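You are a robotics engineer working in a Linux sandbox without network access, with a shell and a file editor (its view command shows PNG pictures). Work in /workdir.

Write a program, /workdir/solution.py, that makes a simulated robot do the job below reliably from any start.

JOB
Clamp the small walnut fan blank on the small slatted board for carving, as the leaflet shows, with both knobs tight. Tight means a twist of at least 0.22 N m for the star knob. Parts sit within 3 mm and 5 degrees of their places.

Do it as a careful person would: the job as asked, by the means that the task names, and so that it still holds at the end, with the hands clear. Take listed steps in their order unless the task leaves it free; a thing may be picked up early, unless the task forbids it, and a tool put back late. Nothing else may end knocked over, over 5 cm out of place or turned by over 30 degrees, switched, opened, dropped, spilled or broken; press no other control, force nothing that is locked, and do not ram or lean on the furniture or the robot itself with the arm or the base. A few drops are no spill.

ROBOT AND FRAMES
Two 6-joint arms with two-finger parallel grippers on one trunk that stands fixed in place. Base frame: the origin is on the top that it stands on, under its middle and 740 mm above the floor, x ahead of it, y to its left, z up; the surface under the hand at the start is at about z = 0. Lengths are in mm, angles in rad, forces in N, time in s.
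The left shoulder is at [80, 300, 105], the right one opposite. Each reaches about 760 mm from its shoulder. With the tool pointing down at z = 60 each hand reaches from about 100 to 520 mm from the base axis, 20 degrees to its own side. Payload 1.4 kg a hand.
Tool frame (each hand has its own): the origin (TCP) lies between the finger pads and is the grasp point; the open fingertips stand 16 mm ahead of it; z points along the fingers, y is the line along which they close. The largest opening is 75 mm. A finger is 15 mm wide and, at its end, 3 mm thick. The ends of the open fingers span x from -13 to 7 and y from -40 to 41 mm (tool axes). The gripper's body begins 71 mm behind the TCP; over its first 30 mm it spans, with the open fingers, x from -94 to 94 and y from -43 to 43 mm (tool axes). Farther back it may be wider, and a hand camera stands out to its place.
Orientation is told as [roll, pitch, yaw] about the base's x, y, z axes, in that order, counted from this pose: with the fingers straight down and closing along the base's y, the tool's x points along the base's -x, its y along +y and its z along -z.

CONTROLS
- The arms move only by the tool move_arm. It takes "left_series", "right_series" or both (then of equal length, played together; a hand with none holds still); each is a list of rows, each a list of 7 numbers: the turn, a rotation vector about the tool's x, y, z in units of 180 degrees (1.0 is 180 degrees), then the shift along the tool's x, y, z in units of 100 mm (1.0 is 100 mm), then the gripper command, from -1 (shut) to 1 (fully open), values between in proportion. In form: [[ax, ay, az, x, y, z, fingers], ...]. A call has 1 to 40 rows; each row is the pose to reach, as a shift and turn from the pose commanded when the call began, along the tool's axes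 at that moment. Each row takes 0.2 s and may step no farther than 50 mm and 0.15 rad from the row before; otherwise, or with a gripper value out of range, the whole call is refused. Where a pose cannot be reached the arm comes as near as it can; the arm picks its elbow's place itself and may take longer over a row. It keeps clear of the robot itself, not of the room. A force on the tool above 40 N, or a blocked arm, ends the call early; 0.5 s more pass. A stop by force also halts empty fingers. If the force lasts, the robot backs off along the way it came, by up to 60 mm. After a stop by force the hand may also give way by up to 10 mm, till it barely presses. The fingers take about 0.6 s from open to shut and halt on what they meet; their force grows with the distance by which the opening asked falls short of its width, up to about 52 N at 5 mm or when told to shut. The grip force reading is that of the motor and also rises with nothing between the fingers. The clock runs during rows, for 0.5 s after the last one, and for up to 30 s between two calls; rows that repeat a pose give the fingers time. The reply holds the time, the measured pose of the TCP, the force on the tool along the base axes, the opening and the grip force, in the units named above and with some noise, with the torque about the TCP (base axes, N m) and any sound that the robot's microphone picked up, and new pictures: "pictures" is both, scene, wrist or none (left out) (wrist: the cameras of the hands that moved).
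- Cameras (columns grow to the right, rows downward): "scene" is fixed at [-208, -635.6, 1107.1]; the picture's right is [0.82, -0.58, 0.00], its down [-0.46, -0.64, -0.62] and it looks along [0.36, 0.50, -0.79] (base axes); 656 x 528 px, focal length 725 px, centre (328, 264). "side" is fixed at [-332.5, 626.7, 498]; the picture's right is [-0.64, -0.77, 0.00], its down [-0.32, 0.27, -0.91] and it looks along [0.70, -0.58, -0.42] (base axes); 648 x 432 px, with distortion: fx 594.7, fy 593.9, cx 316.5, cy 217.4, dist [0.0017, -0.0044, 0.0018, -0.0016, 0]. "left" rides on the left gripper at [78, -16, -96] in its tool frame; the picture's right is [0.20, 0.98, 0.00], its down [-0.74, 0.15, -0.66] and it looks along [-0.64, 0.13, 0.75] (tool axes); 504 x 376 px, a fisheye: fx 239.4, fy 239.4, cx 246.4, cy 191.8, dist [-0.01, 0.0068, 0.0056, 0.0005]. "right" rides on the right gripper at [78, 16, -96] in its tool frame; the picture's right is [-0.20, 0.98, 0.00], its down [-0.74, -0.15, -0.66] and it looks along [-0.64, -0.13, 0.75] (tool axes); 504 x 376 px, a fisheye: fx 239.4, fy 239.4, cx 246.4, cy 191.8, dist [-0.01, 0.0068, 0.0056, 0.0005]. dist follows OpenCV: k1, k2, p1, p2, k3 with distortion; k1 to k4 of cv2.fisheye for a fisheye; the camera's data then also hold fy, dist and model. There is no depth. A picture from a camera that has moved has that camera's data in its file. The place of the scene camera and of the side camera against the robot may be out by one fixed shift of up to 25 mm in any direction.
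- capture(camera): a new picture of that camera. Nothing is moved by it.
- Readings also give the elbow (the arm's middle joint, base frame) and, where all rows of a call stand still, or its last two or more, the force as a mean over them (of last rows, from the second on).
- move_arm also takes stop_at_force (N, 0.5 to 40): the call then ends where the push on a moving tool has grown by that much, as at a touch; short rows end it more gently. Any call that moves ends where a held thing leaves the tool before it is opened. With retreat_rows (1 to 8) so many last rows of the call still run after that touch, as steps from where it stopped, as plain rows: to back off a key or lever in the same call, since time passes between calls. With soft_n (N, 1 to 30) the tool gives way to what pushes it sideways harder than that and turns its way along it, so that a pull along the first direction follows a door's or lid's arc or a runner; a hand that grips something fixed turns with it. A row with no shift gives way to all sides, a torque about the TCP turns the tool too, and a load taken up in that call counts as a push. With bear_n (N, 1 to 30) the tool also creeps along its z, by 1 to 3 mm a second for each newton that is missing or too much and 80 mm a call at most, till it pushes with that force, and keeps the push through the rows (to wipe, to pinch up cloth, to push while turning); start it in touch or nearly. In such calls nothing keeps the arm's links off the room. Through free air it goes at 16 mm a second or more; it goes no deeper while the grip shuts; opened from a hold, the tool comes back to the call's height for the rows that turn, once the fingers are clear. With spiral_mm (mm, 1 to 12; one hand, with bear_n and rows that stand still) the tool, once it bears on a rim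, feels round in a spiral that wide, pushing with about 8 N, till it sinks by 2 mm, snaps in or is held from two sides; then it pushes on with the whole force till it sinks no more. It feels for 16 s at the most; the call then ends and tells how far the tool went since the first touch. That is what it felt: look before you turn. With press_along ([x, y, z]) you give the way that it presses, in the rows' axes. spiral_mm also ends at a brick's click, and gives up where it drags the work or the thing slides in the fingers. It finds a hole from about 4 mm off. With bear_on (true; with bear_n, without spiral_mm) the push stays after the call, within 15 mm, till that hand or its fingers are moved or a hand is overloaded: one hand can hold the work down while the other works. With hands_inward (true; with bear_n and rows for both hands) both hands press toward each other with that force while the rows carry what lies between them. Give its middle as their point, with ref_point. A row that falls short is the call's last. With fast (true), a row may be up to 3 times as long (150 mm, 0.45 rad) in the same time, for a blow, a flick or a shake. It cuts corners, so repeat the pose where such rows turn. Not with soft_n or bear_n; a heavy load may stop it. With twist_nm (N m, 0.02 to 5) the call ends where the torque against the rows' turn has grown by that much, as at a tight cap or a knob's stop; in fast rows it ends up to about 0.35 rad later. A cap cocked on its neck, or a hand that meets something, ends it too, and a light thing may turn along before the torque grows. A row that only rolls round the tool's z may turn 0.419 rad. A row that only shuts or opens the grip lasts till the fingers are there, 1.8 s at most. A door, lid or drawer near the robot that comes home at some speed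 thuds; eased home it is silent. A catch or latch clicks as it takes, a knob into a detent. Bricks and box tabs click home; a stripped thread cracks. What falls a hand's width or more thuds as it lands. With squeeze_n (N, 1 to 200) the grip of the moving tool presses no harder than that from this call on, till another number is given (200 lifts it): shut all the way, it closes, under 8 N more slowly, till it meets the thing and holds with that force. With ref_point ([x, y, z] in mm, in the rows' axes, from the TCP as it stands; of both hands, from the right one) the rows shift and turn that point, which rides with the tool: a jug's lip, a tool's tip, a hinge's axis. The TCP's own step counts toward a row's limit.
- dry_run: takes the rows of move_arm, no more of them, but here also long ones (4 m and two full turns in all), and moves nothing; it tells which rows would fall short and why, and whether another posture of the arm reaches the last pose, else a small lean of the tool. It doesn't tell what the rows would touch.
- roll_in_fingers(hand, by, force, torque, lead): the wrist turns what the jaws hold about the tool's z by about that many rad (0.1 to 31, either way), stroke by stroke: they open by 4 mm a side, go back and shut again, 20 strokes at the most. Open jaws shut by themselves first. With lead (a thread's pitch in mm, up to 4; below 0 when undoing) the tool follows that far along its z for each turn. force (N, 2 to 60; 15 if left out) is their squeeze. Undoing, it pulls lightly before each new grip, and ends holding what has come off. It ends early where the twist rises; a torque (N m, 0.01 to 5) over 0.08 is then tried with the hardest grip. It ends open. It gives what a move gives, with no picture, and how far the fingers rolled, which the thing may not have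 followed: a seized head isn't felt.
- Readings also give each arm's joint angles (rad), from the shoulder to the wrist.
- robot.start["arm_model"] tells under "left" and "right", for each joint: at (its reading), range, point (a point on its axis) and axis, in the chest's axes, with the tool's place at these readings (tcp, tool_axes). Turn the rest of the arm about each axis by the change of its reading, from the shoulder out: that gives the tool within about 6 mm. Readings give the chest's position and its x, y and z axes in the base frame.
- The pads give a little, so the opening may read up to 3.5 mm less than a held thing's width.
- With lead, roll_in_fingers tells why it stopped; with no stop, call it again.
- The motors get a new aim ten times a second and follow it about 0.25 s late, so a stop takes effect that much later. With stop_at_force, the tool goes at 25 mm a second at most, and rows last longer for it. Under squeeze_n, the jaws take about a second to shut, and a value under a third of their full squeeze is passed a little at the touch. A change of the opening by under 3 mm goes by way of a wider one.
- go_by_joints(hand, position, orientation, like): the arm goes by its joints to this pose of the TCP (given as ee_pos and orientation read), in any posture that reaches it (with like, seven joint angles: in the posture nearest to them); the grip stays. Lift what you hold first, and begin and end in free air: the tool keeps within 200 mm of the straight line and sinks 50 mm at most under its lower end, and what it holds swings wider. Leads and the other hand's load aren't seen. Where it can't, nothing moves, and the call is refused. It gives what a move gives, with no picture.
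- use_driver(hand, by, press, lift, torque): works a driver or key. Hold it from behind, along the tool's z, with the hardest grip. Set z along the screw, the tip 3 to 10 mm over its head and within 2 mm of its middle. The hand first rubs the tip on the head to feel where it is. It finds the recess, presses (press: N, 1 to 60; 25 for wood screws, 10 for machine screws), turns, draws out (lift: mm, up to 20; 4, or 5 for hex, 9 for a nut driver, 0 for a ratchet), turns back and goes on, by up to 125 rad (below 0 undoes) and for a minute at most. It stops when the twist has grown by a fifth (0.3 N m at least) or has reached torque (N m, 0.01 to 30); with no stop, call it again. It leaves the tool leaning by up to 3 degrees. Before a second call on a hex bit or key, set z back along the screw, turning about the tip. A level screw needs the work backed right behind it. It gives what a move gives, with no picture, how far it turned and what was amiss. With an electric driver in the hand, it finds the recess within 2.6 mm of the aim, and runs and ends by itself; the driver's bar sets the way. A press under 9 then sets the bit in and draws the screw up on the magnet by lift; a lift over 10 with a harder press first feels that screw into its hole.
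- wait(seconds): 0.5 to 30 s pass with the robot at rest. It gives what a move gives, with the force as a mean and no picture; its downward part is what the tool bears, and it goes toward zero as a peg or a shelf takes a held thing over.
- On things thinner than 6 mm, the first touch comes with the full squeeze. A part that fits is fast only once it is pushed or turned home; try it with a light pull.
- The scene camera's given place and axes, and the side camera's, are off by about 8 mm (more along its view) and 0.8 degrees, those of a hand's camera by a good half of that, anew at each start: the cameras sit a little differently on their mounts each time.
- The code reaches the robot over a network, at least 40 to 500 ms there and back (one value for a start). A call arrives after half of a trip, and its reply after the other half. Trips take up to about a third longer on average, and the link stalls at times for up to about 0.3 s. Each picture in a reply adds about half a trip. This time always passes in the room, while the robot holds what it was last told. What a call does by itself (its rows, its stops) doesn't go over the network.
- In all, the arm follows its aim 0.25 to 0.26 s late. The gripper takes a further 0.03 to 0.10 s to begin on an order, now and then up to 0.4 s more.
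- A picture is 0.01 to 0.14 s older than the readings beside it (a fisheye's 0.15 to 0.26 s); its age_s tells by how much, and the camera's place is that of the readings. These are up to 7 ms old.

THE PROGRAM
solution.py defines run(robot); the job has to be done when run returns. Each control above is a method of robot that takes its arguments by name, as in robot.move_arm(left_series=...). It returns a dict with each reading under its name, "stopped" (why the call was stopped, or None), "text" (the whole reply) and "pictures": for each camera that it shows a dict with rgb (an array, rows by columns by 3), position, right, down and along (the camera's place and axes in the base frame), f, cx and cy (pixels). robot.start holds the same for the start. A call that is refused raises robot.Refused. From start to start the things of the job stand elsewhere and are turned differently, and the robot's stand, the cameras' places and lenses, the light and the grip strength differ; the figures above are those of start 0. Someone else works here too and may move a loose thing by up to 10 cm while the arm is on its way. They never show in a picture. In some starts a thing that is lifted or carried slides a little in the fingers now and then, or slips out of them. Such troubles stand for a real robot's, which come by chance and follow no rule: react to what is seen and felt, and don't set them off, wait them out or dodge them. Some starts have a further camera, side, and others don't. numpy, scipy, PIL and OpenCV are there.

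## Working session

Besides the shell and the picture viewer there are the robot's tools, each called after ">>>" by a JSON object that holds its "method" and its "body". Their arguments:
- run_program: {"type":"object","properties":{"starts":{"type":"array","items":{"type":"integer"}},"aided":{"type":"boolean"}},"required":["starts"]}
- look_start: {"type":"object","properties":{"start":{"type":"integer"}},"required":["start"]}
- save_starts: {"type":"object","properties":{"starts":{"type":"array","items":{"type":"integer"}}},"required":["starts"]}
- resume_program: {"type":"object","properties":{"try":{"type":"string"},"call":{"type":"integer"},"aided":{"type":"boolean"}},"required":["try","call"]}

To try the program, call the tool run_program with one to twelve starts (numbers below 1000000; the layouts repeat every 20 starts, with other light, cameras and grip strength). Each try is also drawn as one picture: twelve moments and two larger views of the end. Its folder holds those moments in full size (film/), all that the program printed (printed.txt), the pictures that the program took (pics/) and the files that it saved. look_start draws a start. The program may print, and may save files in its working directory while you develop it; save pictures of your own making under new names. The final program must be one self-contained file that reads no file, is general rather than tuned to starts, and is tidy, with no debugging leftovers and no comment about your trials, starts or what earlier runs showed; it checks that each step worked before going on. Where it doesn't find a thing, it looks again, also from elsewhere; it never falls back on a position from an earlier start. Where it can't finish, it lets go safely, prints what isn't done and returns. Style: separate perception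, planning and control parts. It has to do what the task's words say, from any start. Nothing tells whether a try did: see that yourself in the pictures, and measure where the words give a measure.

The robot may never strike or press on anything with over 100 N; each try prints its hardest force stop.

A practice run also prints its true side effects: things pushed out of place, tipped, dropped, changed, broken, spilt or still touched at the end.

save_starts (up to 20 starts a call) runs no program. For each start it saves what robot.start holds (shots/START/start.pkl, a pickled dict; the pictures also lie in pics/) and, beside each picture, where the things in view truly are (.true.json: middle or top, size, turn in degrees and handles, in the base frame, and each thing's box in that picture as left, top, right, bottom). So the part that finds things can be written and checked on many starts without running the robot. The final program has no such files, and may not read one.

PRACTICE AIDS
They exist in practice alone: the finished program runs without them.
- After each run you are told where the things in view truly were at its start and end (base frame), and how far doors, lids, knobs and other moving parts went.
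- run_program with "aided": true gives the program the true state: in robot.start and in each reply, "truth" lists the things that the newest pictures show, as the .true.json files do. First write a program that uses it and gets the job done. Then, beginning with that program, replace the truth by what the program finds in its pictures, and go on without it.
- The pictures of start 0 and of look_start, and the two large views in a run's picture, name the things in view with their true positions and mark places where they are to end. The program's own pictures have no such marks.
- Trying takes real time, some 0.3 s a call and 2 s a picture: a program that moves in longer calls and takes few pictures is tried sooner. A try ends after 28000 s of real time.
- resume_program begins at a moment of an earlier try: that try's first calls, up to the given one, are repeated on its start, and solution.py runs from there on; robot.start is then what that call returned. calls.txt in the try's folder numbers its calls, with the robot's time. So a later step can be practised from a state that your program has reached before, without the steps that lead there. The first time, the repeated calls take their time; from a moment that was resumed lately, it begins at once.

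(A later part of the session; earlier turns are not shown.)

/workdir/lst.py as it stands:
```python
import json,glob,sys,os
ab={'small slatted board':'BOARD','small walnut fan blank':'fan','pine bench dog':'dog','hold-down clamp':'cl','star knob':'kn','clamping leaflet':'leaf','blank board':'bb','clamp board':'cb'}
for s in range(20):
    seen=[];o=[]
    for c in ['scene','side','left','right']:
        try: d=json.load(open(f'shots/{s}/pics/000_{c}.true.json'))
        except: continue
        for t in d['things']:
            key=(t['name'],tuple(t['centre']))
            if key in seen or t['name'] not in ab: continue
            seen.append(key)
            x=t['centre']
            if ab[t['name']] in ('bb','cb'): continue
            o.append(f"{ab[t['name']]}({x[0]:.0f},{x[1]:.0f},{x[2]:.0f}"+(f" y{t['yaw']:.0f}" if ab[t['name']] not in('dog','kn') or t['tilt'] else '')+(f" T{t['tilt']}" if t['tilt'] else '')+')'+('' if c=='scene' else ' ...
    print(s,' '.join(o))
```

```bash
cd /workdir && cat src/k_job.py exp/harness.py exp/dev.py exp/vis.py exp/ed.py exp/fake.py exp/prep.py solution.py; ls
```

```text
from j_handling import *

# =============================================================================
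# The job: its steps in the leaflet's order
# =============================================================================

STEPS = (DOG, FAN, CLAMP, KNOB)
MOST_MISHAPS, MOST_ROUNDS = 25, 70


class Job:
    def __init__(self, robot):
        self.shop = Workshop(robot)
        self.handling = self.unsure = None

    def open_places(self, kind):
        return [k for k in range(len(kind.places))
                if not any(part.kind is kind and part.place == k for part in self.shop.parts)]

    def sits_well(self, part, views):
        """Measures a fitted part, and tells whether it is in its place."""
        kind, place = part.kind, self.shop.board @ part.kind.places[part.place]
        spread = (2, 2, 0.7, 0.01, 0.01, 0.1) if len(views) == 1 else (3, 3, 3, 0.05, 0.05, 0.1)
        fit = refine_part(kind, part.pose, views, self.shop.things(part), spread)
        if fit.quality < 0.4 or not in_place(kind, fit.pose, place, FREE_THREAD if kind is KNOB and not part.tight else 0):
            return False
        part.pose = fit.pose
        return True

    def confirm(self, part, arm):
        """Checks the part that the hand has just let go of on the board."""
        view = self.shop.look(arm)
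        self.shop.anchor(arm, view)
        if not self.sits_well(part, [view]) and not self.sits_well(part, self.shop.board_views(part.centre)):
            part.place, part.tight = None, False
            raise Mishap(f"the {part.kind.name} does not sit in its place")

    def locate(self, part):
        """Finds a part whose pose is in doubt; it may turn out to be in a place of its kind."""
        shop, kind = self.shop, part.kind
        if part.place is not None and self.sits_well(part, shop.board_views(part.centre)):
            return
        part.place, part.tight = None, False
        shop.search(part)
        for k in self.open_places(kind):
            if in_place(kind, part.pose, shop.board @ kind.places[k], FREE_THREAD if kind is KNOB else 0):
                part.place = k

    def move_part(self, kind):
        """Fits one part of a kind, or else sets one down where it can be taken up for fitting."""
        shop, places = self.shop, self.open_places(kind)
        loose = [part for part in shop.parts if part.kind is kind and part.place is None]
        if all(part.pose is None for part in loose):
            return self.locate(loose[0])
        goals = [shop.board @ kind.places[k] for k in places]
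        part, transfer = plan_transfer({
            part: TransferPlanner(shop.calibration.arms, shop.terrain(part), kind, part.pose, goals, part.failed_picks)
            for part in loose if part.pose is not None})
        self.unsure = part
        if np.isinf(transfer.cost):
            raise Mishap(f"no way to get hold of the {kind.name}")
        self.handling = Handling(shop, transfer.hand, part, transfer.grasp)
        self.handling.pick(transfer.start, transfer.opening)
        if transfer.goal is None:
            self.handling.set_down(transfer.end)
            return
        self.handling.fit(transfer.end)
        part.place = places[transfer.goal]
        self.confirm(part, self.handling.arm)
        self.unsure = None

    def tighten(self, knob):
        shop = self.shop
        seat = shifted(shop.board @ KNOB.places[knob.place], EZ * FREE_THREAD / 2)
        stroke = plan_stroke(shop.calibration.arms, shop.terrain(knob), seat)
        self.unsure = knob
        if stroke.span == 0:
            raise Mishap("no room to turn the star knob")
        self.handling = Handling(shop, stroke.hand, knob, stroke.grasp)
        self.handling.tighten(seat, stroke)
        self.confirm(knob, self.handling.arm)
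        self.unsure = None

    def inspect(self):
        """Looks over all that has been fitted."""
        shop = self.shop
        views = shop.board_views(apply(shop.board, EZ * BOARD_TOP), (240, 280, 340))
        for part in shop.parts:
            if part.place is not None and not self.sits_well(part, views):
                self.locate(part)

    def undone(self):
        parts = self.shop.parts
        return ([f"{part.kind.name} not fitted" for part in parts if part.place is None]
                + ["star knob not tight" for part in parts if part.kind is KNOB and not part.tight])

    def free_hand(self):
        handling, self.handling = self.handling, None
        if handling:
            handling.back_out()

    def advance(self):
        """Does the next thing that needs doing, and tells whether the job is finished."""
        shop = self.shop
        self.free_hand()
        started = [part for part in shop.parts if part.kind is KNOB and part.place is not None and not part.tight]
        kind = next((kind for kind in STEPS if self.open_places(kind)), None)
        if not shop.surveyed:
            shop.survey()
        elif self.unsure:
            part, self.unsure = self.unsure, None
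            self.locate(part)
        elif started and kind in (KNOB, None):
            self.tighten(started[0])
        elif kind:
            self.move_part(kind)
            if kind is CLAMP and not self.open_places(CLAMP):
                self.inspect()
        else:
            self.inspect()
            return not self.undone()
        return False

    def work(self):
        mishaps = 0
        for _ in range(MOST_ROUNDS):
            try:
                if mishaps == MOST_MISHAPS or self.advance():
                    break
            except Mishap as mishap:
                mishaps += 1
                print(f"Setback: {mishap}")

    def withdraw(self):
        for action in (self.free_hand, *(partial(self.shop.park, arm) for arm in self.shop.arms.values())):
            try:
                action()
            except Mishap as mishap:
                print(f"Setback while withdrawing: {mishap}")


def run(robot):
    job = Job(robot)
    job.work()
    job.withdraw()
    undone = job.undone()
    print(f"Not done: {'; '.join(undone)}." if undone else "The blank is clamped and both knobs are tight.")
"runs src/k_job with logging to dbg.txt, overlays and log.pkl"
import sys,os,time;os.environ['OMP_NUM_THREADS']=os.environ['OPENBLAS_NUM_THREADS']='1'
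sys.path[:0]=['/workdir/src','/workdir/exp']
from fake import *
import k_job,j_handling,i_survey,e_finding,traceback
from k_job import *
from dev import Rec,Replay
cv2.setNumThreads(1)
class S:r=None;n=0;job=None;mute=False;out='.'
def now():
    return next(o['t'] for _,_,o in S.r.log[::-1] if 't' in o)
def say(*a):
    with open(S.out+'/dbg.txt','a') as f:print('%d t%.0f'%(len(S.r.log)-1,now()),*a,file=f)
def r1(x):return str(np.round(np.array(x,float),1).tolist()).replace(', ',' ')
def deg(T):return r1(pose_step(T)*[1,1,1,57.3,57.3,57.3])
def st(arm):
    r=arm.reply;h=arm.hand;return 'F%s w%.1f'%(r1(r[h+'_force']),arm.opening)
def extra(r):return [l for l in r['text'].split('\n') if not l.startswith(('t:','left_','right_','chest','left j','right j'))]
def vs(k,pose):
    c=apply(pose,k.shape.centre);tr=next((o['truth'] for _,_,o in S.r.log[::-1] if o.get('truth')),[]);t=[t for t in tr if KINDS.get(t['name']) is k]
    s='%s T%d y%d'%(r1(c),np.degrees(np.arccos(np.clip(pose[2,2],-1,1))),np.degrees(yaw_of(pose)))
    if t:t=min(t,key=lambda t:np.linalg.norm(t['centre']-c));s+=' err%s T%d y%d'%(r1(c-t['centre']),t['tilt'],t['yaw'])
    return s
def pic(v,k,pose,tag):
    if not S.mute:cv2.imwrite(f'{S.out}/o{len(S.r.log)-1:03d}_{tag}.jpg',overlay(v,[(k.shape,pose),(BOARD,S.job.shop.board)],2)[...,::-1])
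def after(obj,name,fn):
    f=getattr(obj,name)
    def g(*a,**k):
        o=f(*a,**k);fn(o,*a,**k);return o
    setattr(obj,name,g)
def before(obj,name,fn):
    f=getattr(obj,name)
    def g(*a,**k):
        fn(*a,**k);return f(*a,**k)
    setattr(obj,name,g)
def fitlog(tag):
    def g(f,k,pose,views,*a):say(' ',tag,k.name,len(views),'q%.2f/%d'%(f.quality,f.support),'moved',r1(apply(f.pose,k.shape.centre)-apply(pose,k.shape.centre)),vs(k,f.pose));pic(views[-1],k,f.pose,tag)
    return g
after(j_handling,'refine_part',fitlog('sight'));after(k_job,'refine_part',fitlog('check'))
after(k_job,'in_place',lambda o,k,p,pl,*a:say('   inplace',o,r1(apply(inv(pl)@p,k.shape.centre)-k.shape.centre),r1(np.degrees(rotvec(inv(pl)@p)))))
after(j_handling,'find_in_hand',lambda f,k,v,h:(say('  inhand q%.2f/%d'%(f.quality,f.support),deg(inv(v.tool)@f.pose@inv(h)),vs(k,f.pose)),pic(v,k,f.pose,'hand')))
after(k_job,'plan_transfer',lambda o,p:say('PLAN',o[0].kind.name,o[1].hand,'goal',o[1].goal,'cost%.1f'%o[1].cost,'g',r1(o[1].grasp.tool[:3,3]),r1(o[1].grasp.tool[:3,2]),'w',o[1].grasp.width,o[1].opening,'from',vs(o[0].kind,o[1].start).split(' err')[0],'to',vs(o[0].kind,o[1].end).split(' err')[0]))
after(k_job,'plan_stroke',lambda o,*a:say('STROKE',o.hand,round(np.degrees(o.span)),r1(o.grasp.tool[:3,3]),r1(o.grasp.tool[:3,2])))
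after(e_finding,'identify',lambda f,k,p,*a:f and say('   ident',k.name,'q%.2f/%d'%(f.quality,f.support),vs(k,f.pose).split(' err')[0]))
after(Workshop,'anchor',lambda o,s,arm,v:say('   anchor',o,r1((arm.tool-inv(arm.trim)@arm.tool)[:3,3])))
after(Workshop,'survey',lambda o,s:say('SURVEY',r1(s.board[:2,3]),r1(np.degrees(yaw_of(s.board))),len(s.fixtures),[p.pose is not None and r1(p.centre) for p in s.parts]))
before(Workshop,'follow_board',lambda s:s.surveyed and say('BOARD MOVED',r1(s.board[:2,3]),r1(np.degrees(yaw_of(s.board)))))
after(Workshop,'search',lambda o,s,p:say('FOUND',p.kind.name,vs(p.kind,p.pose)))
before(Workshop,'find_anywhere',lambda *a:say('ANYWHERE'))
after(Arm,'steer',lambda o,a,*x:say('    steer',r1(o)))
after(Arm,'feel_for_hole',lambda o,a:say('  SPIRAL',st(a),extra(a.reply)))
after(Arm,'call',lambda o,a,c,**k:extra(a.reply) and 'spiral_mm' not in k and say('  NOTE',extra(a.reply)))
after(Handling,'grip',lambda o,h,*a:say('  gripped',st(h.arm)))
after(Handling,'height_over',lambda o,h,p:say('    at',r1((h.arm.tool@h.held-p)[:3,3]),st(h.arm)))
after(Handling,'press_home',lambda o,h,p:say('  home',o))
after(Handling,'start_thread',lambda o,h,p,span:say('  thread',o,round(np.degrees(span))))
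TW=[]
after(Handling,'turn_about',lambda o,h,*a:TW.append(round(h.arm.twist*100)))
after(Handling,'wind',lambda o,h,s,a,b:(say('   wind',round(np.degrees(a-o)),h.part.tight,*TW),TW.clear()))
before(Mishap,'__init__',lambda s,*a:say('MISHAP',*a))
after(Job,'__init__',lambda o,s,r:setattr(S,'job',s))
def run(robot,replay=None):
    S.r=Rec(Replay(*replay,robot) if replay else robot)
    try:k_job.run(S.r);say('END',S.job.undone(),'cpu%.0f'%time.process_time())
    except SystemExit as e:print(e)
    except Exception:say('CRASH',traceback.format_exc());raise
    finally:
        if robot:S.r.save()
import sys,pickle,time
sys.path.insert(0,'/workdir/src')
from a_geometry import *
np.set_printoptions(precision=2,suppress=True,linewidth=160)
class Rec:
    def __init__(s,robot):
        s.r=robot;s.log=[('start',{},robot.start)];s.start=robot.start;s.Refused=robot.Refused
    def __getattr__(s,n):
        f=getattr(s.r,n)
        def g(**k):
            try: o=f(**k)
            except s.Refused as e:
                s.log.append((n,k,{'refused':str(e)}));raise
            s.log.append((n,k,o));return o
        return g
    def save(s): pickle.dump(s.log,open('log.pkl','wb'))
def row(T0,T,g):
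    D=inv(T0)@T
    return [*map(float,rotvec(D)/np.pi),*map(float,D[:3,3]/100),float(g)]
def qof(h,j):
    s=-SIDE[h]; return np.array([s*j[0],j[1],j[3],j[4],s*(j[5]-np.pi/2),s*j[6]])
def ok(q,m=.03): return q is not None and np.all(q>JOINT_LOW+m) and np.all(q<JOINT_HIGH-m) and q[2]>.5
class A:
    def __init__(s,r,h):
        s.r=r;s.h=h;s.g=1
        p=np.array(r.start[h+'_ee_pos'])+[0,0,25];o=[0,-.15,0]
        if abs(p[1])>500:p[2]-=10;o=[0,0,0]
        s.o=r.go_by_joints(hand=h,position=list(p),orientation=o);s.T=tool_pose(p,o)
    def meas(s): return tool_pose(s.o[s.h+'_ee_pos'],s.o[s.h+'_orientation'])
    def play(s,Ts,**k):
        for i in range(0,len(Ts),40):
            c=Ts[i:i+40];s.o=s.r.move_arm(**{s.h+'_series':[row(s.T,T,s.g) for T in c]},**k);s.T=c[-1]
            if s.o['stopped']: print('STOP',s.o['stopped']);s.T=s.meas();break
        return s.o
    def goq(s,q,hold=2):
        q0=inverse(s.h,s.T);n=int(np.ceil(max(np.abs(q-q0).sum()/.13,np.abs(q-q0)[:3].sum()*450/45)))+1
        return s.play([forward(s.h,q0+(q-q0)*i/n) for i in range(1,n+1)]+[forward(s.h,q)]*hold)
    def line(s,T,step=30,hold=1,**k):
        w=rotvec(T@inv(s.T));d=(T-s.T)[:3,3];n=int(max(np.linalg.norm(d)/step,np.linalg.norm(w)/.12))+1
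        return s.play([frame(rot(w*i/n)@s.T[:3,:3],s.T[:3,3]+d*i/n) for i in range(1,n+1)]+[T]*hold,**k)
    def cap(s): return s.r.capture(camera=s.h)
    def park(s): s.goq(np.array([.3*SIDE[s.h],-.3,1.5,1.4,0,0]),0)
MOUNT={'left':frame(rot([-.599,-.488,1.305]),[78.4,-16,-96]),'right':frame(rot([-.514,-.632,1.688]),[78.4,16,-96])}
class Replay:
    "answers the first n calls from a log, then hands over to the robot"
    def __init__(s,path,n,robot=None):
        s.L=pickle.load(open(path+'/log.pkl','rb'));s.n=n;s.i=0;s.r=robot;s.start=s.L[0][2];s.Refused=robot.Refused if robot else type('Refused',(Exception,),{})
    def __getattr__(s,name):
        def g(**k):
            s.i+=1
            if s.i>s.n:
                if s.r is None: raise SystemExit('end of replay')
                return getattr(s.r,name)(**k)
            n,_,o=s.L[s.i]
            if n!=name: raise SystemExit(f'replay diverged at {s.i}: {name} vs logged {n}')
            if 'refused' in o: raise s.Refused(o['refused'])
            return o
        return g
import sys,pickle;sys.path[:0]=['/workdir/src','/workdir']
from c_vision import *
from mont import mont
np.set_printoptions(precision=2,suppress=True,linewidth=170)
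def overlay(view,items,z=3,half=None,centre=None,gamma=.75):
    im=cv2.resize((255*(view.picture['rgb']/255)**gamma).astype(np.uint8),None,fx=z,fy=z,interpolation=cv2.INTER_CUBIC)
    for shape,pose in items:
        t=trace(view,shape,pose)
        for p,o in zip(t.pixels,t.outline):
            if abs(p).max()<2000:cv2.circle(im,tuple((((p+.5)*z-.5)*16).astype(int)),10 if z>=2 else 4,(255,0,0) if o else (0,255,0),-1,cv2.LINE_8,4)
    if half:
        c=view.project(apply(items[0][1],items[0][0].centre)) if centre is None else np.array(centre)
        c=np.clip(c,half,[504-half,376-half]);x,y=(c*z).astype(int);h=int(half*z);im=im[y-h:y+h,x-h:x+h]
    return np.ascontiguousarray(im)
def logviews(path):
    L=pickle.load(open(path+'/log.pkl','rb'));out=[];last={};lag={h:0 for h in HANDS}
    for i,(n,k,o) in enumerate(L):
        if 'left_ee_pos' in o:
            m=o
            for h in HANDS:
                s=-SIDE[h]*o[h+'_joint angles'][0]
                if h in last: lag[h]=np.clip(lag[h]+(s-last[h])/.002,-1,1)
                last[h]=s
        if n=='capture' and k['camera'] in HANDS:
            h=k['camera'];v=View(h,o['pictures'][h],inverse(h,tool_pose(m[h+'_ee_pos'],m[h+'_orientation'])),lag[h],m[h+'_gripper_width'],None);v.truth=o.get('truth');v.i=i;v.m=m;out.append(v)
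    for h in HANDS:
        P=[v.picture for v in out if v.hand==h][:7]
        if P:b=bench_colour(P)
        for v in out:
            if v.hand==h:v.bench=b
    return L[0][2],out
def sub(f,*pairs):
    p='/workdir/'+(f if '/' in f else 'src/'+f);s=open(p).read()
    for a,b in zip(pairs[::2],pairs[1::2]):
        if isinstance(a,tuple):
            i=s.index(a[0]);j=s.index(a[1],i+1) if a[1] else len(s);s=s[:i]+b+s[j:]
        else:
            assert s.count(a)==1,(s.count(a),a);s=s.replace(a,b)
    open(p,'w').write(s)
import sys;sys.path[:0]=['/workdir/src','/workdir/exp']
from prep import *
from i_survey import *
import json
KINDS={'pine bench dog':DOG,'hold-down clamp':CLAMP,'star knob':KNOB,'small walnut fan blank':FAN}
def truthlist(s):
    import glob;out={}
    for f in glob.glob(f'/workdir/shots/{s}/pics/*.true.json'):
        d=json.load(open(f));d=d if isinstance(d,list) else d['things']
        for t in d:out[t['name'],tuple(t['centre'])]=t
    return list(out.values())
def truthworld(tr):
    fix=[(ROBOT_STANDS,np.eye(4))];parts=[]
    for t in tr:
        n=t['name']
        if 'yaw' not in t:continue
        P=flat_pose(*t['centre'][:2],np.radians(t['yaw']))
        if 'slatted' in n:B=P;fix.append((BOARD,P))
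        if n=='blank board':fix.append((TRAYS[0],P))
        if n=='clamp board':fix.append((TRAYS[1],P))
        if 'leaflet' in n:fix.append((LEAFLET,P@flat_pose(0,-94,0)))
        if n in KINDS:
            k=KINDS[n];c=truthposes(t,k.shape);parts.append([k,c[2] if k is not DOG and 50<t['tilt']<100 else c[0]])
    return B,fix,parts
import sys,time,os;sys.path.insert(0,'/workdir/exp')
from vis import *
from e_finding import *
from dev import qof
def prep4(s):
    st,V=logviews(f'/workdir/runs/004_start{s}');f=f'/workdir/v/cal4_{s}.pkl'
    C=Calibration({h:qof(h,st[h+'_joint angles']) for h in HANDS});S=[v for h in HANDS for v in [v for v in V if v.hand==h][:7]]
    if not os.path.exists(f):
        for h in HANDS:C.measure_mount([v for v in S if v.hand==h])
        find_board(C,[C.place(v) for v in S])
        for v in V:
            if v not in S and visible_trace(C.place(v),BOARD,C.board)[1]>.3:
                g=sight_board(v,C.board,(4,.015))
                if g:C.sightings.append(g);C.solve((10,))
        C.solve();pickle.dump(([a.values for a in C.arms.values()],C.board),open(f,'wb'))
    vals,C.board=pickle.load(open(f,'rb'))
    for a,x in zip(C.arms.values(),vals):a.values=x
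    for v in V:C.place(v)
    return st,V,S,C
KIND={'pine bench dog':'dog','hold-down clamp':'clamp','star knob':'knob','small walnut fan blank':'fan'}
def truthposes(t,shape):
    "candidate poses for a truth entry"
    out=[];y=np.radians(t['yaw']);a=np.radians(t['tilt'])
    for ax in ([EY] if a<.03 else [EY,-EY,EX,-EX]+[rot(EZ*k)@EX for k in np.radians([30,60,120,150,210,240,300,330])]):
        R=rot(ax*a);R=rot(EZ*(y-np.arctan2(R[1,0],R[0,0])))@R
        out.append(frame(R,np.array(t['centre'])-R@shape.centre))
    return out
import sys;sys.path.insert(0,'/workdir/exp')
from harness import run
__pycache__
exp
lst.py
mont.py
pics
runs
shots
solution.py
src
start0
t1.py
t10.py
t2.py
t3.py
t4.py
t5.py
t6.py
t7.py
t8.py
t9.py
v
```

```bash
cd /workdir && cat > build.py <<'EOF'
"concatenates src/ into solution.py; 'dev' writes the harness stub instead"
import sys,glob,re
HEAD='''"""Clamps the small walnut fan blank on the small slatted board, as the leaflet shows.

The steps are: three bench dogs into the brass bushes, the blank between the dogs and the
fence, a clamp on each stud with its toe on the blank, and a star knob screwed tight on each
clamp. All things are found with the hands' cameras, by fitting their shapes to the pictures.
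"""

'''
if sys.argv[1:]==['dev']:
    open('/workdir/solution.py','w').write("import sys;sys.path.insert(0,'/workdir/exp')\nfrom harness import run\n")
else:
    out=[]
    for f in sorted(glob.glob('/workdir/src/?_*.py')):
        out.append(re.sub(r'^from ._\w+ import \*\n+','',open(f).read()).strip('\n'))
    open('/workdir/solution.py','w').write(HEAD+'\n\n\n'.join(out)+'\n')
EOF
grep -E 'PLAN|MISHAP|FOUND|SURVEY|ANYWHERE|NOTE|END' runs/012_start9/dbg.txt | cut -c1-260 | head -50; python3 lst.py | head -70
```

```text
80 t130 SURVEY [349.3 -70.4] -90.1 4 ['[398.3 220.6 19.8]', '[223.4 -107.1 19.0]', '[225.2 157.7 19.0]', False, '[124.7 -433.5 7.9]', '[464.5 -393.6 7.9]', '[256.6 -259.1 13.1]', '[480.0 -311.6 13.1]']
80 t130 PLAN bench dog right goal 2 cost0.9 g [0.0 0.0 37.0] [0.0 0.0 -1.0] w 24 46.0 from [223.4 -107.1 19.0] T0 y120 to [383.7 -139.9 28.0] T0 y-75
105 t184 PLAN bench dog left goal 1 cost0.9 g [1.6 0.0 36.9] [-0.2 0.0 -1.0] w 24 46.0 from [225.2 157.7 19.0] T0 y69 to [383.9 -0.9 28.0] T0 y-150
137 t232 ANYWHERE
220 t380 FOUND bench dog [297.9 -250.7 20.0] T90 y151 err[-86.1 -111.7 -8.0] T0 y-86
220 t380 PLAN bench dog right goal None cost13.7 g [12.0 0.0 7.0] [-1.0 0.0 -0.0] w 13.5 24.5 from [297.9 -250.7 20.0] T90 y-89 to [160.0 -120.0 12.0] T89 y-28
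228 t398 MISHAP the bench dog is not where it was
241 t423 ANYWHERE
311 t543 FOUND bench dog [297.8 -250.8 20.0] T90 y151 err[-86.2 -111.8 -8.0] T0 y-86
311 t543 PLAN bench dog right goal None cost16.0 g [11.3 0.0 2.9] [-0.9 0.0 0.3] w 13.5 24.5 from [297.8 -250.8 20.0] T90 y-88 to [160.0 -120.0 17.6] T112 y-180
320 t561 MISHAP the bench dog is not between the fingers as it should be
334 t587 ANYWHERE
417 t730 FOUND bench dog [231.7 252.1 19.0] T0 y-4 err[-1.3 1.1 0.0] T0 y148
417 t730 PLAN bench dog left goal 0 cost1.1 g [1.6 0.0 36.9] [-0.2 0.0 -1.0] w 24 46.0 from [231.7 252.1 19.0] T0 y-124 to [407.7 -70.4 28.0] T0 y74
420 t736 MISHAP the bench dog is not where it was
432 t762 FOUND bench dog [232.0 251.9 19.0] T0 y0 err[-1.0 0.9 0.0] T0 y148
432 t762 PLAN bench dog left goal 0 cost1.1 g [1.6 0.0 36.9] [-0.2 0.0 -1.0] w 24 46.0 from [232.0 251.9 19.0] T0 y89 to [407.7 -70.4 28.0] T0 y74
433 t767   NOTE ["left hand out of reach, approached as far as the arm can: row 14 (row 14: the arm would meet the robot's body; short by 3.0 mm and 0.105 rad)"]
436 t770   NOTE ["left hand out of reach, approached as far as the arm can: row 1 (row 1: the arm would meet the robot's body; short by 4.0 mm and 0.0 rad)"]
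436 t770 MISHAP the fingers met something beside the bench dog
437 t772   NOTE ['left hand out of reach, approached as far as the arm can: row 5 (row 5: joint 4 at its end (1 is at the shoulder); short by 12.0 mm and 0.035 rad)']
440 t776   NOTE ['left hand out of reach, approached as far as the arm can: row 9 (row 9: joint 4 at its end (1 is at the shoulder); short by 12.0 mm and 0.105 rad)']
443 t780   NOTE ["left hand out of reach, approached as far as the arm can: row 10 (row 10: the arm would meet the robot's body; short by 4.0 mm and 0.105 rad)"]
446 t782   NOTE ["left hand out of reach, approached as far as the arm can: row 1 (row 1: the arm would meet the robot's body; short by 5.0 mm and 0.035 rad)"]
448 t784 FOUND bench dog [232.9 251.9 19.0] T0 y-13 err[-0.1 0.9 0.0] T0 y148
448 t784 PLAN bench dog left goal 0 cost1.2 g [1.6 0.0 36.9] [-0.2 0.0 -1.0] w 24 46.0 from [232.9 251.9 19.0] T0 y-28 to [407.7 -70.4 28.0] T0 y74
457 t797 MISHAP the bench dog is not between the fingers as it should be
460 t802   NOTE ["left hand out of reach, approached as far as the arm can: row 2 (row 2: the arm would meet the robot's body; short by 3.0 mm and 0.017 rad)"]
461 t804   NOTE ["left hand out of reach, approached as far as the arm can: row 1 (row 1: the arm would meet the robot's body; short by 5.0 mm and 0.035 rad)"]
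464 t808   NOTE ['left hand out of reach, approached as far as the arm can: row 9 (row 9: joint 4 at its end (1 is at the shoulder); short by 5.0 mm and 0.035 rad)', 'stops so far: 1, the hardest at 41 N', 'stopped in row 10 (left hand): the force on the tool 
464 t808 MISHAP stopped in row 10 (left hand): the force on the tool passed its limit at 41 N (the readings are from after the stop); the commanded pose is now the measured one
464 t808 ANYWHERE
465 t809   NOTE ['stops so far: 1, the hardest at 41 N']
466 t813   NOTE ['stops so far: 1, the hardest at 41 N']
467 t815   NOTE ['stops so far: 1, the hardest at 41 N']
468 t816   NOTE ['stops so far: 1, the hardest at 41 N']
470 t818   NOTE ['stops so far: 1, the hardest at 41 N']
471 t820   NOTE ['stops so far: 1, the hardest at 41 N']
473 t822   NOTE ['stops so far: 1, the hardest at 41 N']
474 t823   NOTE ['stops so far: 1, the hardest at 41 N']
476 t825   NOTE ['stops so far: 1, the hardest at 41 N']
477 t826   NOTE ['stops so far: 1, the hardest at 41 N']
479 t829   NOTE ['stops so far: 1, the hardest at 41 N']
480 t830   NOTE ['stops so far: 1, the hardest at 41 N']
482 t833   NOTE ['stops so far: 1, the hardest at 41 N']
483 t834   NOTE ['stops so far: 1, the hardest at 41 N']
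485 t837   NOTE ['stops so far: 1, the hardest at 41 N']
486 t838   NOTE ['stops so far: 1, the hardest at 41 N']
488 t841   NOTE ['stops so far: 1, the hardest at 41 N']
489 t843   NOTE ['stops so far: 1, the hardest at 41 N']
0 BOARD(350,30,34 y-90) fan(398,320,20 y-90) dog(247,252,19) dog(194,375,19) dog(216,134,19) cl(400,-305,20 y156 T90) cl(202,-174,8 y168 T18) kn(233,-318,13) kn(382,-228,22) leaf(600,76,133 y-89)
1 BOARD(350,180,34 y-90) fan(495,493,18 y-166 T4) dog(251,577,19) dog(196,499,19) dog(469,195,19) cl(215,83,8 y49 T18) cl(210,-115,8 y-59 T18) kn(466,-66,13) kn(428,-135,14 y-130 T60) leaf(605,180,133 y-90)
2 BOARD(360,128,34 y-86) fan(428,477,20 y168) dog(207,373,19) dog(273,538,28) dog(202,482,19) cl(214,-217,8 y-96 T18) cl(284,-186,26 y90) kn(350,-191,22) kn(215,-54,13) leaf(592,75,133 y-95)
3 BOARD(350,-70,34 y-90) fan(419,225,20 y171) dog(246,208,19) dog(207,17,19) dog(252,282,19) cl(457,-358,11 y-72 T90) cl(209,-450,8 y-158 T18) kn(193,-340,13) kn(320,-320,22) leaf(578,-89,133 y-90)
4 BOARD(350,-70,34 y-90) fan(397,235,20 y-90) dog(290,174,29) dog(223,3,19) dog(243,240,19) cl(425,-418,13 y-2 T26) cl(199,-382,8 y177 T18) kn(475,-323,13) kn(214,-459,13) leaf(582,-70,133 y-90)
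5 BOARD(350,30,34 y-90) fan(398,320,20 y-90) dog(171,218,12 y138 T90) dog(217,131,19) dog(214,48,19) cl(198,-194,8 y-151 T18) cl(472,-114,8 y97 T18) kn(218,-307,13 y161 T180) kn(401,-202,22) leaf(605,156,133 y-91)
6 BOARD(300,-8,34 y3) fan(400,313,20 y-92) dog(217,399,19) dog(223,340,19) dog(198,195,19) cl(475,-216,8 y24 T18) cl(383,-197,17 y166 T18) kn(227,-164,13) kn(231,-248,13) leaf(589,73,133 y-87)
7 BOARD(312,-162,34 y178) fan(393,107,20 y-92) dog(205,130,19) dog(212,55,19) dog(480,156,19) cl(219,-350,8 y-97 T18) cl(213,-433,8 y24 T18) kn(417,-346,13) kn(451,-478,13) leaf(596,-176,133 y-89)
8 BOARD(348,27,34 y-88) fan(456,337,19 y168 T4) dog(353,346,28 y-3 T180) dog(196,254,19) dog(218,119,19) cl(222,-263,8 y71 T18) cl(170,-156,8 y104 T18) kn(454,-306,13) kn(340,-182,22) leaf(579,13,133 y-88)
9 BOARD(350,-70,34 y-90) fan(398,220,20 y-90) dog(233,251,19) dog(226,157,19) dog(224,-107,19) cl(465,-392,8 y162 T18) cl(125,-432,8 y73 T18) kn(257,-259,13) kn(480,-310,13) leaf(582,-51,133 y-88)
10 BOARD(350,-70,34 y-90) fan(398,220,20 y-90) dog(196,77,19) dog(221,132,19) dog(232,275,19) cl(412,-416,12 y-174 T11) cl(188,-105,8 y-33 T18) kn(214,-373,13) kn(166,-187,13) leaf(581,-119,133 y-90)
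11 BOARD(350,130,34 y-90) fan(398,420,20 y-90) dog(234,323,12 y-159 T90) dog(199,356,19) dog(237,414,19) cl(185,-67,8 y-13 T18) cl(315,-186,26 y93) kn(375,-99,22) kn(205,-146,13) leaf(584,155,133 y-88)
12 BOARD(314,162,34 y176) fan(388,481,20 y-90) dog(316,527,21 y-125 T90) dog(315,307,19) dog(222,324,19) cl(336,-64,17 y83 T18) cl(179,-66,8 y131 T18) kn(221,-184,13) kn(461,-168,13) leaf(610,131,133 y-90)
13 BOARD(345,30,34 y-89) fan(398,320,20 y-90) dog(218,213,19) dog(252,355,19) dog(209,126,19) cl(352,-272,26 y42) cl(288,-293,26 y91) kn(196,-21,13) kn(226,-272,13) leaf(580,-5,133 y-89)
14 BOARD(350,30,34 y-90) fan(398,320,20 y-90) dog(252,330,19) dog(221,198,19) dog(475,47,19) cl(389,-303,26 y104) cl(409,-170,12 y-177 T11) kn(224,-218,13) kn(233,-336,13) leaf(605,30,133 y-90)
15 BOARD(350,30,34 y-90) fan(398,320,20 y-90) dog(196,243,19) dog(315,382,28 y180 T4) dog(298,438,19) cl(203,-295,8 y-110 T18) cl(480,-27,8 y92 T18) kn(213,-159,13) kn(176,-17,13) leaf(605,30,133 y-90)
16 BOARD(343,74,34 y-91) fan(376,359,20 y-95) dog(165,452,19) dog(191,280,19) dog(145,229,19) cl(109,45,8 y-137 T18) cl(321,-274,17 y-168 T18) kn(430,-269,13) kn(158,-227,13) leaf(556,47,133 y-91)
17 BOARD(350,30,34 y-90) fan(398,320,20 y-90) dog(206,211,19) dog(220,105,19) dog(208,425,19) cl(206,-323,8 y36 T18) cl(291,-289,26 y85) kn(352,-165,22) kn(299,-171,22) leaf(588,9,133 y-91)
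18 BOARD(326,-10,34 y178) fan(398,320,20 y-90) dog(247,356,19) dog(488,269,19) dog(390,137,19) cl(258,-298,13 y-117 T26) cl(330,-254,17 y-89 T18) kn(377,-215,22) kn(210,-387,13) leaf(605,30,133 y-90)
19 BOARD(350,-70,34 y-90) fan(398,220,20 y-90) dog(198,177,19) dog(291,334,15 y-17 T102) dog(191,-93,19) cl(468,-329,8 y28 T18) cl(354,-312,17 y-14 T18) kn(317,-419,22) kn(190,-351,13) leaf(608,-135,133 y-90)
```

```bash
cd /workdir; sed -i "s/if not l.startswith(('t:',/if not l.startswith(('t:','stops so far',/" exp/harness.py; grep -v "NOTE \['stops so far[^']*'\]" runs/012_start9/dbg.txt | awk '$1>=417 && $1<=466' | cut -c1-330; grep -E "ident" runs/012_start9/dbg.txt | awk '$1==80' | cut -c1-200
```

```text
417 t730    ident bench dog q0.47/117 [324.2 339.2 13.0] T87 y-178
417 t730    ident bench dog q0.42/106 [313.0 339.1 10.6] T88 y11
417 t730    ident bench dog q0.60/120 [231.7 252.1 19.5] T0 y-4
417 t730    ident bench dog q0.32/65 [263.7 340.3 20.0] T9 y-1
417 t730    ident bench dog q0.41/91 [364.8 337.4 12.3] T92 y-1
417 t730 FOUND bench dog [231.7 252.1 19.0] T0 y-4 err[-1.3 1.1 0.0] T0 y148
417 t730    inplace False [-322.3 -176.3 -9.0] [-0.0 -0.0 85.6]
417 t730 PLAN bench dog left goal 0 cost1.1 g [1.6 0.0 36.9] [-0.2 0.0 -1.0] w 24 46.0 from [231.7 252.1 19.0] T0 y-124 to [407.7 -70.4 28.0] T0 y74
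420 t736   sight bench dog 1 q0.34/15 moved [0.1 -0.2 -0.2] [231.9 251.9 18.8] T0 y-125 err[-1.1 0.9 -0.2] T0 y148
420 t736 MISHAP the bench dog is not where it was
432 t762    ident bench dog q0.61/127 [232.0 251.9 18.8] T1 y0
432 t762    ident bench dog q0.43/74 [280.2 164.0 36.8] T94 y-83
432 t762    ident bench dog q0.47/37 [338.7 336.0 12.6] T89 y156
432 t762    ident bench dog q0.39/24 [325.2 102.7 12.2] T90 y-5
432 t762    ident bench dog q0.45/65 [296.4 339.0 10.1] T92 y-6
432 t762 FOUND bench dog [232.0 251.9 19.0] T0 y0 err[-1.0 0.9 0.0] T0 y148
432 t762    inplace False [-322.2 -176.0 -9.0] [-0.0 -0.0 89.3]
432 t762 PLAN bench dog left goal 0 cost1.1 g [1.6 0.0 36.9] [-0.2 0.0 -1.0] w 24 46.0 from [232.0 251.9 19.0] T0 y89 to [407.7 -70.4 28.0] T0 y74
433 t767   NOTE ["left hand out of reach, approached as far as the arm can: row 14 (row 14: the arm would meet the robot's body; short by 3.0 mm and 0.105 rad)"]
435 t769   sight bench dog 1 q0.71/43 moved [0.4 0.2 0.2] [232.5 252.2 19.2] T0 y88 err[-0.5 1.2 0.2] T0 y148
436 t770   NOTE ["left hand out of reach, approached as far as the arm can: row 1 (row 1: the arm would meet the robot's body; short by 4.0 mm and 0.0 rad)"]
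436 t770     steer [-55.4 27.6 37.7]
436 t770 MISHAP the fingers met something beside the bench dog
437 t772   NOTE ['left hand out of reach, approached as far as the arm can: row 5 (row 5: joint 4 at its end (1 is at the shoulder); short by 12.0 mm and 0.035 rad)']
440 t776   NOTE ['left hand out of reach, approached as far as the arm can: row 9 (row 9: joint 4 at its end (1 is at the shoulder); short by 12.0 mm and 0.105 rad)']
443 t780   NOTE ["left hand out of reach, approached as far as the arm can: row 10 (row 10: the arm would meet the robot's body; short by 4.0 mm and 0.105 rad)"]
446 t782   NOTE ["left hand out of reach, approached as far as the arm can: row 1 (row 1: the arm would meet the robot's body; short by 5.0 mm and 0.035 rad)"]
448 t784    ident bench dog q0.70/156 [232.9 251.9 18.9] T0 y-13
448 t784    ident bench dog q0.48/92 [331.0 340.0 13.7] T86 y23
448 t784    ident bench dog q0.46/118 [294.6 339.9 11.4] T90 y145
448 t784    ident bench dog q0.49/63 [276.7 197.9 37.5] T90 y125
448 t784    ident bench dog q0.46/117 [295.0 339.9 11.7] T88 y33
448 t784 FOUND bench dog [232.9 251.9 19.0] T0 y-13 err[-0.1 0.9 0.0] T0 y148
448 t784    inplace False [-322.1 -175.1 -9.0] [0.0 0.0 76.6]
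448 t784 PLAN bench dog left goal 0 cost1.2 g [1.6 0.0 36.9] [-0.2 0.0 -1.0] w 24 46.0 from [232.9 251.9 19.0] T0 y-28 to [407.7 -70.4 28.0] T0 y74
451 t791   sight bench dog 1 q0.54/21 moved [-0.8 0.9 0.1] [232.1 252.8 19.1] T0 y-27 err[-0.9 1.8 0.1] T0 y148
452 t792     steer [-0.8 66.7 -23.4]
453 t793     steer [0.8 67.3 -18.4]
454 t794     steer [0.7 68.2 -13.4]
456 t796   sight bench dog 2 q0.65/52 moved [-0.2 0.2 0.1] [231.9 252.9 19.2] T0 y-26 err[-1.1 1.9 0.2] T0 y148
457 t797 MISHAP the bench dog is not between the fingers as it should be
460 t802   NOTE ["left hand out of reach, approached as far as the arm can: row 2 (row 2: the arm would meet the robot's body; short by 3.0 mm and 0.017 rad)"]
461 t804   NOTE ["left hand out of reach, approached as far as the arm can: row 1 (row 1: the arm would meet the robot's body; short by 5.0 mm and 0.035 rad)"]
464 t808   NOTE ['left hand out of reach, approached as far as the arm can: row 9 (row 9: joint 4 at its end (1 is at the shoulder); short by 5.0 mm and 0.035 rad)', 'stops so far: 1, the hardest at 41 N', 'stopped in row 10 (left hand): the force on the tool passed its limit at 41 N (the readings are from after the stop); the c
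464 t808 MISHAP stopped in row 10 (left hand): the force on the tool passed its limit at 41 N (the readings are from after the stop); the commanded pose is now the measured one
464 t808 ANYWHERE
80 t130    ident clamp q0.81/236 [124.7 -433.5 7.9] T17 y73
80 t130    ident clamp q0.76/254 [464.5 -393.6 8.1] T18 y161
80 t130    ident star knob q0.79/232 [480.0 -311.6 12.8] T0 y22
80 t130    ident star knob q0.80/226 [256.6 -259.1 12.1] T1 y2
80 t130    ident star knob q0.38/101 [580.7 363.7 58.0] T60 y132
80 t130    ident star knob q0.45/98 [602.3 367.8 47.3] T98 y130
80 t130    ident star knob q0.46/138 [594.1 330.7 15.4] T3 y27
80 t130    ident star knob q0.43/132 [572.7 391.8 47.1] T170 y-140
80 t130    ident bench dog q0.75/155 [223.4 -107.1 19.5] T1 y0
80 t130    ident bench dog q0.43/104 [301.7 -359.6 24.7] T9 y-6
80 t130    ident bench dog q0.43/108 [311.5 338.8 10.1] T87 y9
80 t130    ident bench dog q0.41/97 [369.7 -360.6 25.7] T6 y0
80 t130    ident bench dog q0.40/103 [325.0 -459.0 13.2] T89 y-138
80 t130    ident bench dog q0.40/105 [350.5 -461.0 9.1] T91 y165
80 t130    ident bench dog q0.50/108 [225.2 157.7 18.1] T0 y-5
```

```bash
cd /workdir && cat mont.py; ls runs/012_start9 | head -80 | tr '\n' ' '; ls runs/012_start9/film
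```

```text
import sys
from PIL import Image, ImageDraw
def mont(files,out,cols=3,scale=1.0,labels=None):
    ims=[Image.open(f).convert('RGB') if isinstance(f,str) else Image.fromarray(f) for f in files]
    w=int(max(i.width for i in ims)*scale);h=int(max(i.height for i in ims)*scale)
    rows=(len(ims)+cols-1)//cols
    M=Image.new('RGB',(w*cols,h*rows))
    for k,i in enumerate(ims):
        if scale!=1: i=i.resize((int(i.width*scale),int(i.height*scale)),Image.LANCZOS)
        l=labels[k] if labels else (files[k][-22:] if isinstance(files[k],str) else str(k))
        ImageDraw.Draw(i).text((3,3),str(l),fill=(0,255,0))
        M.paste(i,((k%cols)*w,(k//cols)*h))
    M.save(out)
if __name__=='__main__':
    mont(sys.argv[4:],sys.argv[1],int(sys.argv[2]),float(sys.argv[3]))
calls.txt dbg.txt film film.png log.pkl o083_sight.jpg o088_sight.jpg o093_hand.jpg o096_hand.jpg o1011_sight.jpg o1028_sight.jpg o1045_sight.jpg o105_check.jpg o1062_sight.jpg o1079_sight.jpg o1096_sight.jpg o109_sight.jpg o1113_sight.jpg o1130_sight.jpg o1147_sight.jpg o114_sight.jpg o1164_sight.jpg o1181_sight.jpg o119_hand.jpg o122_hand.jpg o137_check.jpg o223_sight.jpg o228_sight.jpg o314_sight.jpg o319_sight.jpg o420_sight.jpg o435_sight.jpg o451_sight.jpg o456_sight.jpg o633_sight.jpg o638_sight.jpg o643_hand.jpg o646_hand.jpg o655_check.jpg o658_sight.jpg o663_sight.jpg o668_hand.jpg o671_hand.jpg o682_hand.jpg o685_hand.jpg o700_check.jpg o706_sight.jpg o711_sight.jpg o716_hand.jpg o719_hand.jpg o728_check.jpg o731_sight.jpg o748_sight.jpg o765_sight.jpg o943_sight.jpg o960_sight.jpg o977_sight.jpg o994_sight.jpg pics printed.txt solution.py 00_0s.png
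01_45s.png
02_111s.png
03_202s.png
04_319s.png
05_496s.png
06_767s.png
07_956s.png
08_1177s.png
09_1451s.png
10_1881s.png
11_2207s.png
```

```bash
cd /workdir && cat > lg.sh <<'EOF'
#!/bin/bash
# lg.sh run from to [width]
grep -v "NOTE \['stops so far[^']*'\]" runs/$1/dbg.txt | awk -v a=$2 -v b=$3 '$1>=a && $1<=b' | cut -c1-${4:-220}
EOF
chmod +x lg.sh; ./lg.sh 012_start9 655 770 | grep -v ident
```

```text
655 t1146    anchor True [1.0 0.3 1.4]
655 t1146   check bench dog 1 q0.86/37 moved [0.2 0.5 0.4] [407.9 -71.1 29.2] T0 y76 err[-0.1 -0.1 1.2] T0 y-11
655 t1146    inplace True [0.6 0.1 1.2] [-0.6 -0.5 166.3]
655 t1146 PLAN fan blank left goal 0 cost2.2 g [-30.9 65.4 19.8] [0.2 0.1 -1.0] w 58 75.0 from [398.3 220.6 19.8] T0 y-90 to [344.8 -70.4 37.8] T0 y-90
658 t1154   sight fan blank 1 q0.87/61 moved [-0.6 0.2 -0.1] [397.7 220.8 19.7] T0 y-90 err[-0.3 0.8 -0.3] T0 y-90
659 t1155     steer [-0.8 -1.1 1.3]
660 t1156     steer [-0.2 -0.1 1.8]
661 t1158     steer [-0.3 0.1 0.5]
663 t1159   sight fan blank 2 q0.87/106 moved [0.1 0.2 0.1] [397.8 221.0 19.8] T0 y-90 err[-0.2 1.0 -0.2] T0 y-90
664 t1161   gripped F[1.0 0.1 0.6] w58.0
668 t1167    anchor True [-0.4 -1.0 0.4]
668 t1167   inhand q0.96/41 [-0.4 1.7 -1.0 0.1 0.0 0.7] [344.9 -68.7 74.0] T0 y-90 err[-0.1 -0.7 1.0] T0 y-91
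669 t1169     steer [-1.3 3.7 -9.5]
671 t1170    anchor True [0.3 -0.7 0.0]
671 t1170   inhand q0.85/35 [-0.1 -0.0 -0.3 -0.3 -0.1 0.1] [341.1 -66.2 61.8] T1 y-90 err[-0.9 -0.2 0.8] T2 y-90
672 t1172     steer [-0.7 0.6 -2.3]
673 t1172     steer [-0.2 -0.2 -0.2]
675 t1176     at [-1.6 -2.1 18.6] F[-1.6 1.6 -2.9] w58.0
676 t1177     at [-1.7 -1.0 12.9] F[-0.9 -0.4 -1.7] w58.0
677 t1186   SPIRAL F[-2.7 2.9 -2.0] w57.7 ['the left tool went since the first touch: [1.9, 0.6, -8.5]', 'stops so far: 1, the hardest at 41 N', 'stopped in row 3 (left hand): it sank and bears again, or is held from two
677 t1186     at [-1.4 -2.0 11.4] F[-2.7 2.9 -2.0] w57.7
677 t1186     at [-1.4 -2.0 11.4] F[-2.7 2.9 -2.0] w57.7
677 t1186   home False
677 t1186     at [-0.9 -2.0 11.4] F[-2.7 2.9 -2.0] w57.7
682 t1192    anchor True [0.1 -0.6 0.7]
682 t1192   inhand q0.91/43 [0.1 0.0 -0.2 0.9 3.4 0.7] [344.0 -67.4 70.7] T4 y-91 err[-1.0 -0.4 0.7] T4 y-91
683 t1194     steer [0.2 2.6 -6.7]
685 t1195    anchor True [0.3 -0.4 0.1]
685 t1195   inhand q0.88/41 [0.0 0.0 -0.0 0.0 -0.0 -0.0] [341.9 -66.8 63.2] T1 y-89 err[-1.1 0.2 0.2] T2 y-90
686 t1196     steer [-0.3 2.5 -3.7]
687 t1197     steer [-1.2 -0.2 -1.5]
689 t1200     steer [-1.1 -0.1 -0.4]
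690 t1200     steer [-0.5 -0.2 1.1]
692 t1204     at [0.3 -0.6 18.0] F[-3.6 3.7 -2.5] w57.7
693 t1206     at [-0.1 -0.2 10.9] F[0.4 -0.9 -1.3] w57.7
694 t1224   SPIRAL F[3.6 2.5 6.7] w57.7 ['the left tool went since the first touch: [0.5, -0.3, 0.1]', 'stops so far: 1, the hardest at 41 N']
694 t1224     at [0.3 -3.8 -2.0] F[3.6 2.5 6.7] w57.7
695 t1225     at [-0.9 -3.8 -0.8] F[-1.1 4.6 3.0] w57.7
695 t1225   home True
700 t1230    anchor True [0.9 0.1 0.7]
700 t1230   check fan blank 1 q0.89/54 moved [0.1 0.6 0.8] [344.5 -72.8 38.4] T0 y-89 err[-0.5 0.2 0.4] T0 y-90
700 t1230    inplace True [2.4 -0.3 0.5] [0.2 -0.4 0.3]
701 t1232 PLAN clamp right goal 1 cost0.9 g [-13.7 0.0 31.9] [0.2 0.0 -1.0] w 22 44.0 from [124.7 -433.5 7.9] T18 y73 to [326.1 -178.6 43.8] T0 y89
706 t1243   sight clamp 1 q0.77/62 moved [-0.5 -0.7 0.4] [124.3 -434.3 8.2] T18 y72 err[-0.7 -2.3 0.2] T18 y73
707 t1244     steer [3.5 0.4 1.8]
708 t1246     steer [2.0 0.2 1.1]
709 t1247     steer [1.9 -0.2 0.1]
711 t1248   sight clamp 2 q0.74/120 moved [-0.2 0.1 0.4] [124.0 -434.2 8.6] T18 y72 err[-1.0 -2.2 0.6] T18 y73
712 t1250   gripped F[0.6 -0.8 1.1] w21.1
716 t1257    anchor True [-1.3 -0.1 -0.4]
716 t1257   inhand q0.92/46 [0.1 -0.0 -0.6 -0.2 0.2 0.0] [326.3 -179.9 84.3] T0 y89 err[-0.7 0.1 0.3] T1 y90
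717 t1258     steer [1.6 -0.4 4.4]
719 t1259    anchor True [-1.1 -0.6 -0.2]
719 t1259   inhand q0.89/45 [0.1 -0.0 -0.2 -0.1 -0.1 0.0] [328.0 -179.4 81.8] T0 y89 err[-1.0 -0.4 0.8] T1 y90
720 t1261     steer [0.9 -0.1 2.5]
721 t1262     steer [-0.2 -0.1 0.5]
721 t1262     at [-0.1 -0.1 22.2] F[-0.9 -0.3 0.3] w21.1
722 t1264     at [-0.1 0.1 11.6] F[0.1 0.0 0.2] w21.1
722 t1264     at [-0.1 0.1 11.6] F[0.1 0.0 0.2] w21.1
723 t1266     at [0.4 1.8 0.4] F[1.0 -2.2 6.4] w21.1
723 t1266   home True
728 t1271    anchor True [-0.8 -0.9 -0.3]
728 t1271   check clamp 1 q0.61/41 moved [-0.0 0.0 -0.1] [325.1 -177.3 44.7] T0 y90 err[-0.9 -0.3 0.7] T0 y90
728 t1271    inplace True [1.2 1.0 0.9] [-0.1 -0.3 0.4]
728 t1271 PLAN clamp right goal 0 cost1.1 g [-12.3 0.0 31.9] [-0.2 0.0 -1.0] w 22 44.0 from [464.5 -393.6 7.9] T18 y161 to [326.3 37.8 43.8] T0 y-90
731 t1277   sight clamp 1 q0.74/60 moved [2.2 -1.3 -0.7] [466.7 -394.9 7.2] T18 y161 err[1.7 -2.9 -0.8] T18 y162
732 t1278     steer [3.4 1.9 6.9]
732 t1278 MISHAP the fingers met something beside the clamp
745 t1302 FOUND clamp [464.3 -393.0 7.9] T18 y161 err[-0.7 -1.0 -0.1] T18 y162
745 t1302    inplace False [430.7 138.4 -36.0] [17.6 12.7 -107.4]
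745 t1302 PLAN clamp right goal 0 cost3.8 g [4.5 0.0 35.8] [-0.5 0.0 -0.9] w 22 44.0 from [464.3 -393.0 7.9] T18 y161 to [326.3 37.8 43.8] T0 y-90
748 t1311   sight clamp 1 q0.78/62 moved [0.9 -1.1 0.1] [465.2 -394.1 8.0] T18 y162 err[0.2 -2.1 -0.0] T18 y162
749 t1312     steer [3.2 1.5 7.1]
749 t1312 MISHAP the fingers met something beside the clamp
762 t1336 FOUND clamp [464.3 -392.9 7.9] T18 y161 err[-0.7 -0.9 -0.1] T18 y162
762 t1336    inplace False [430.6 138.4 -36.0] [17.6 12.7 -107.3]
762 t1336 PLAN clamp right goal 0 cost6.1 g [-12.3 0.0 31.9] [-0.2 0.0 -1.0] w 22 44.0 from [464.3 -392.9 7.9] T18 y161 to [326.3 37.8 43.8] T0 y-90
765 t1346   sight clamp 1 q0.80/64 moved [1.4 -1.5 0.0] [465.7 -394.4 7.9] T18 y161 err[0.7 -2.4 -0.1] T18 y162
766 t1348     steer [3.7 2.0 6.9]
766 t1348 MISHAP the fingers met something beside the clamp
```

```bash
cd /workdir && python3 mont.py v/m.png 2 0.7 runs/012_start9/o731_sight.jpg runs/012_start9/o748_sight.jpg runs/012_start9/o223_sight.jpg runs/012_start9/o420_sight.jpg
```

```text
(no output)
```

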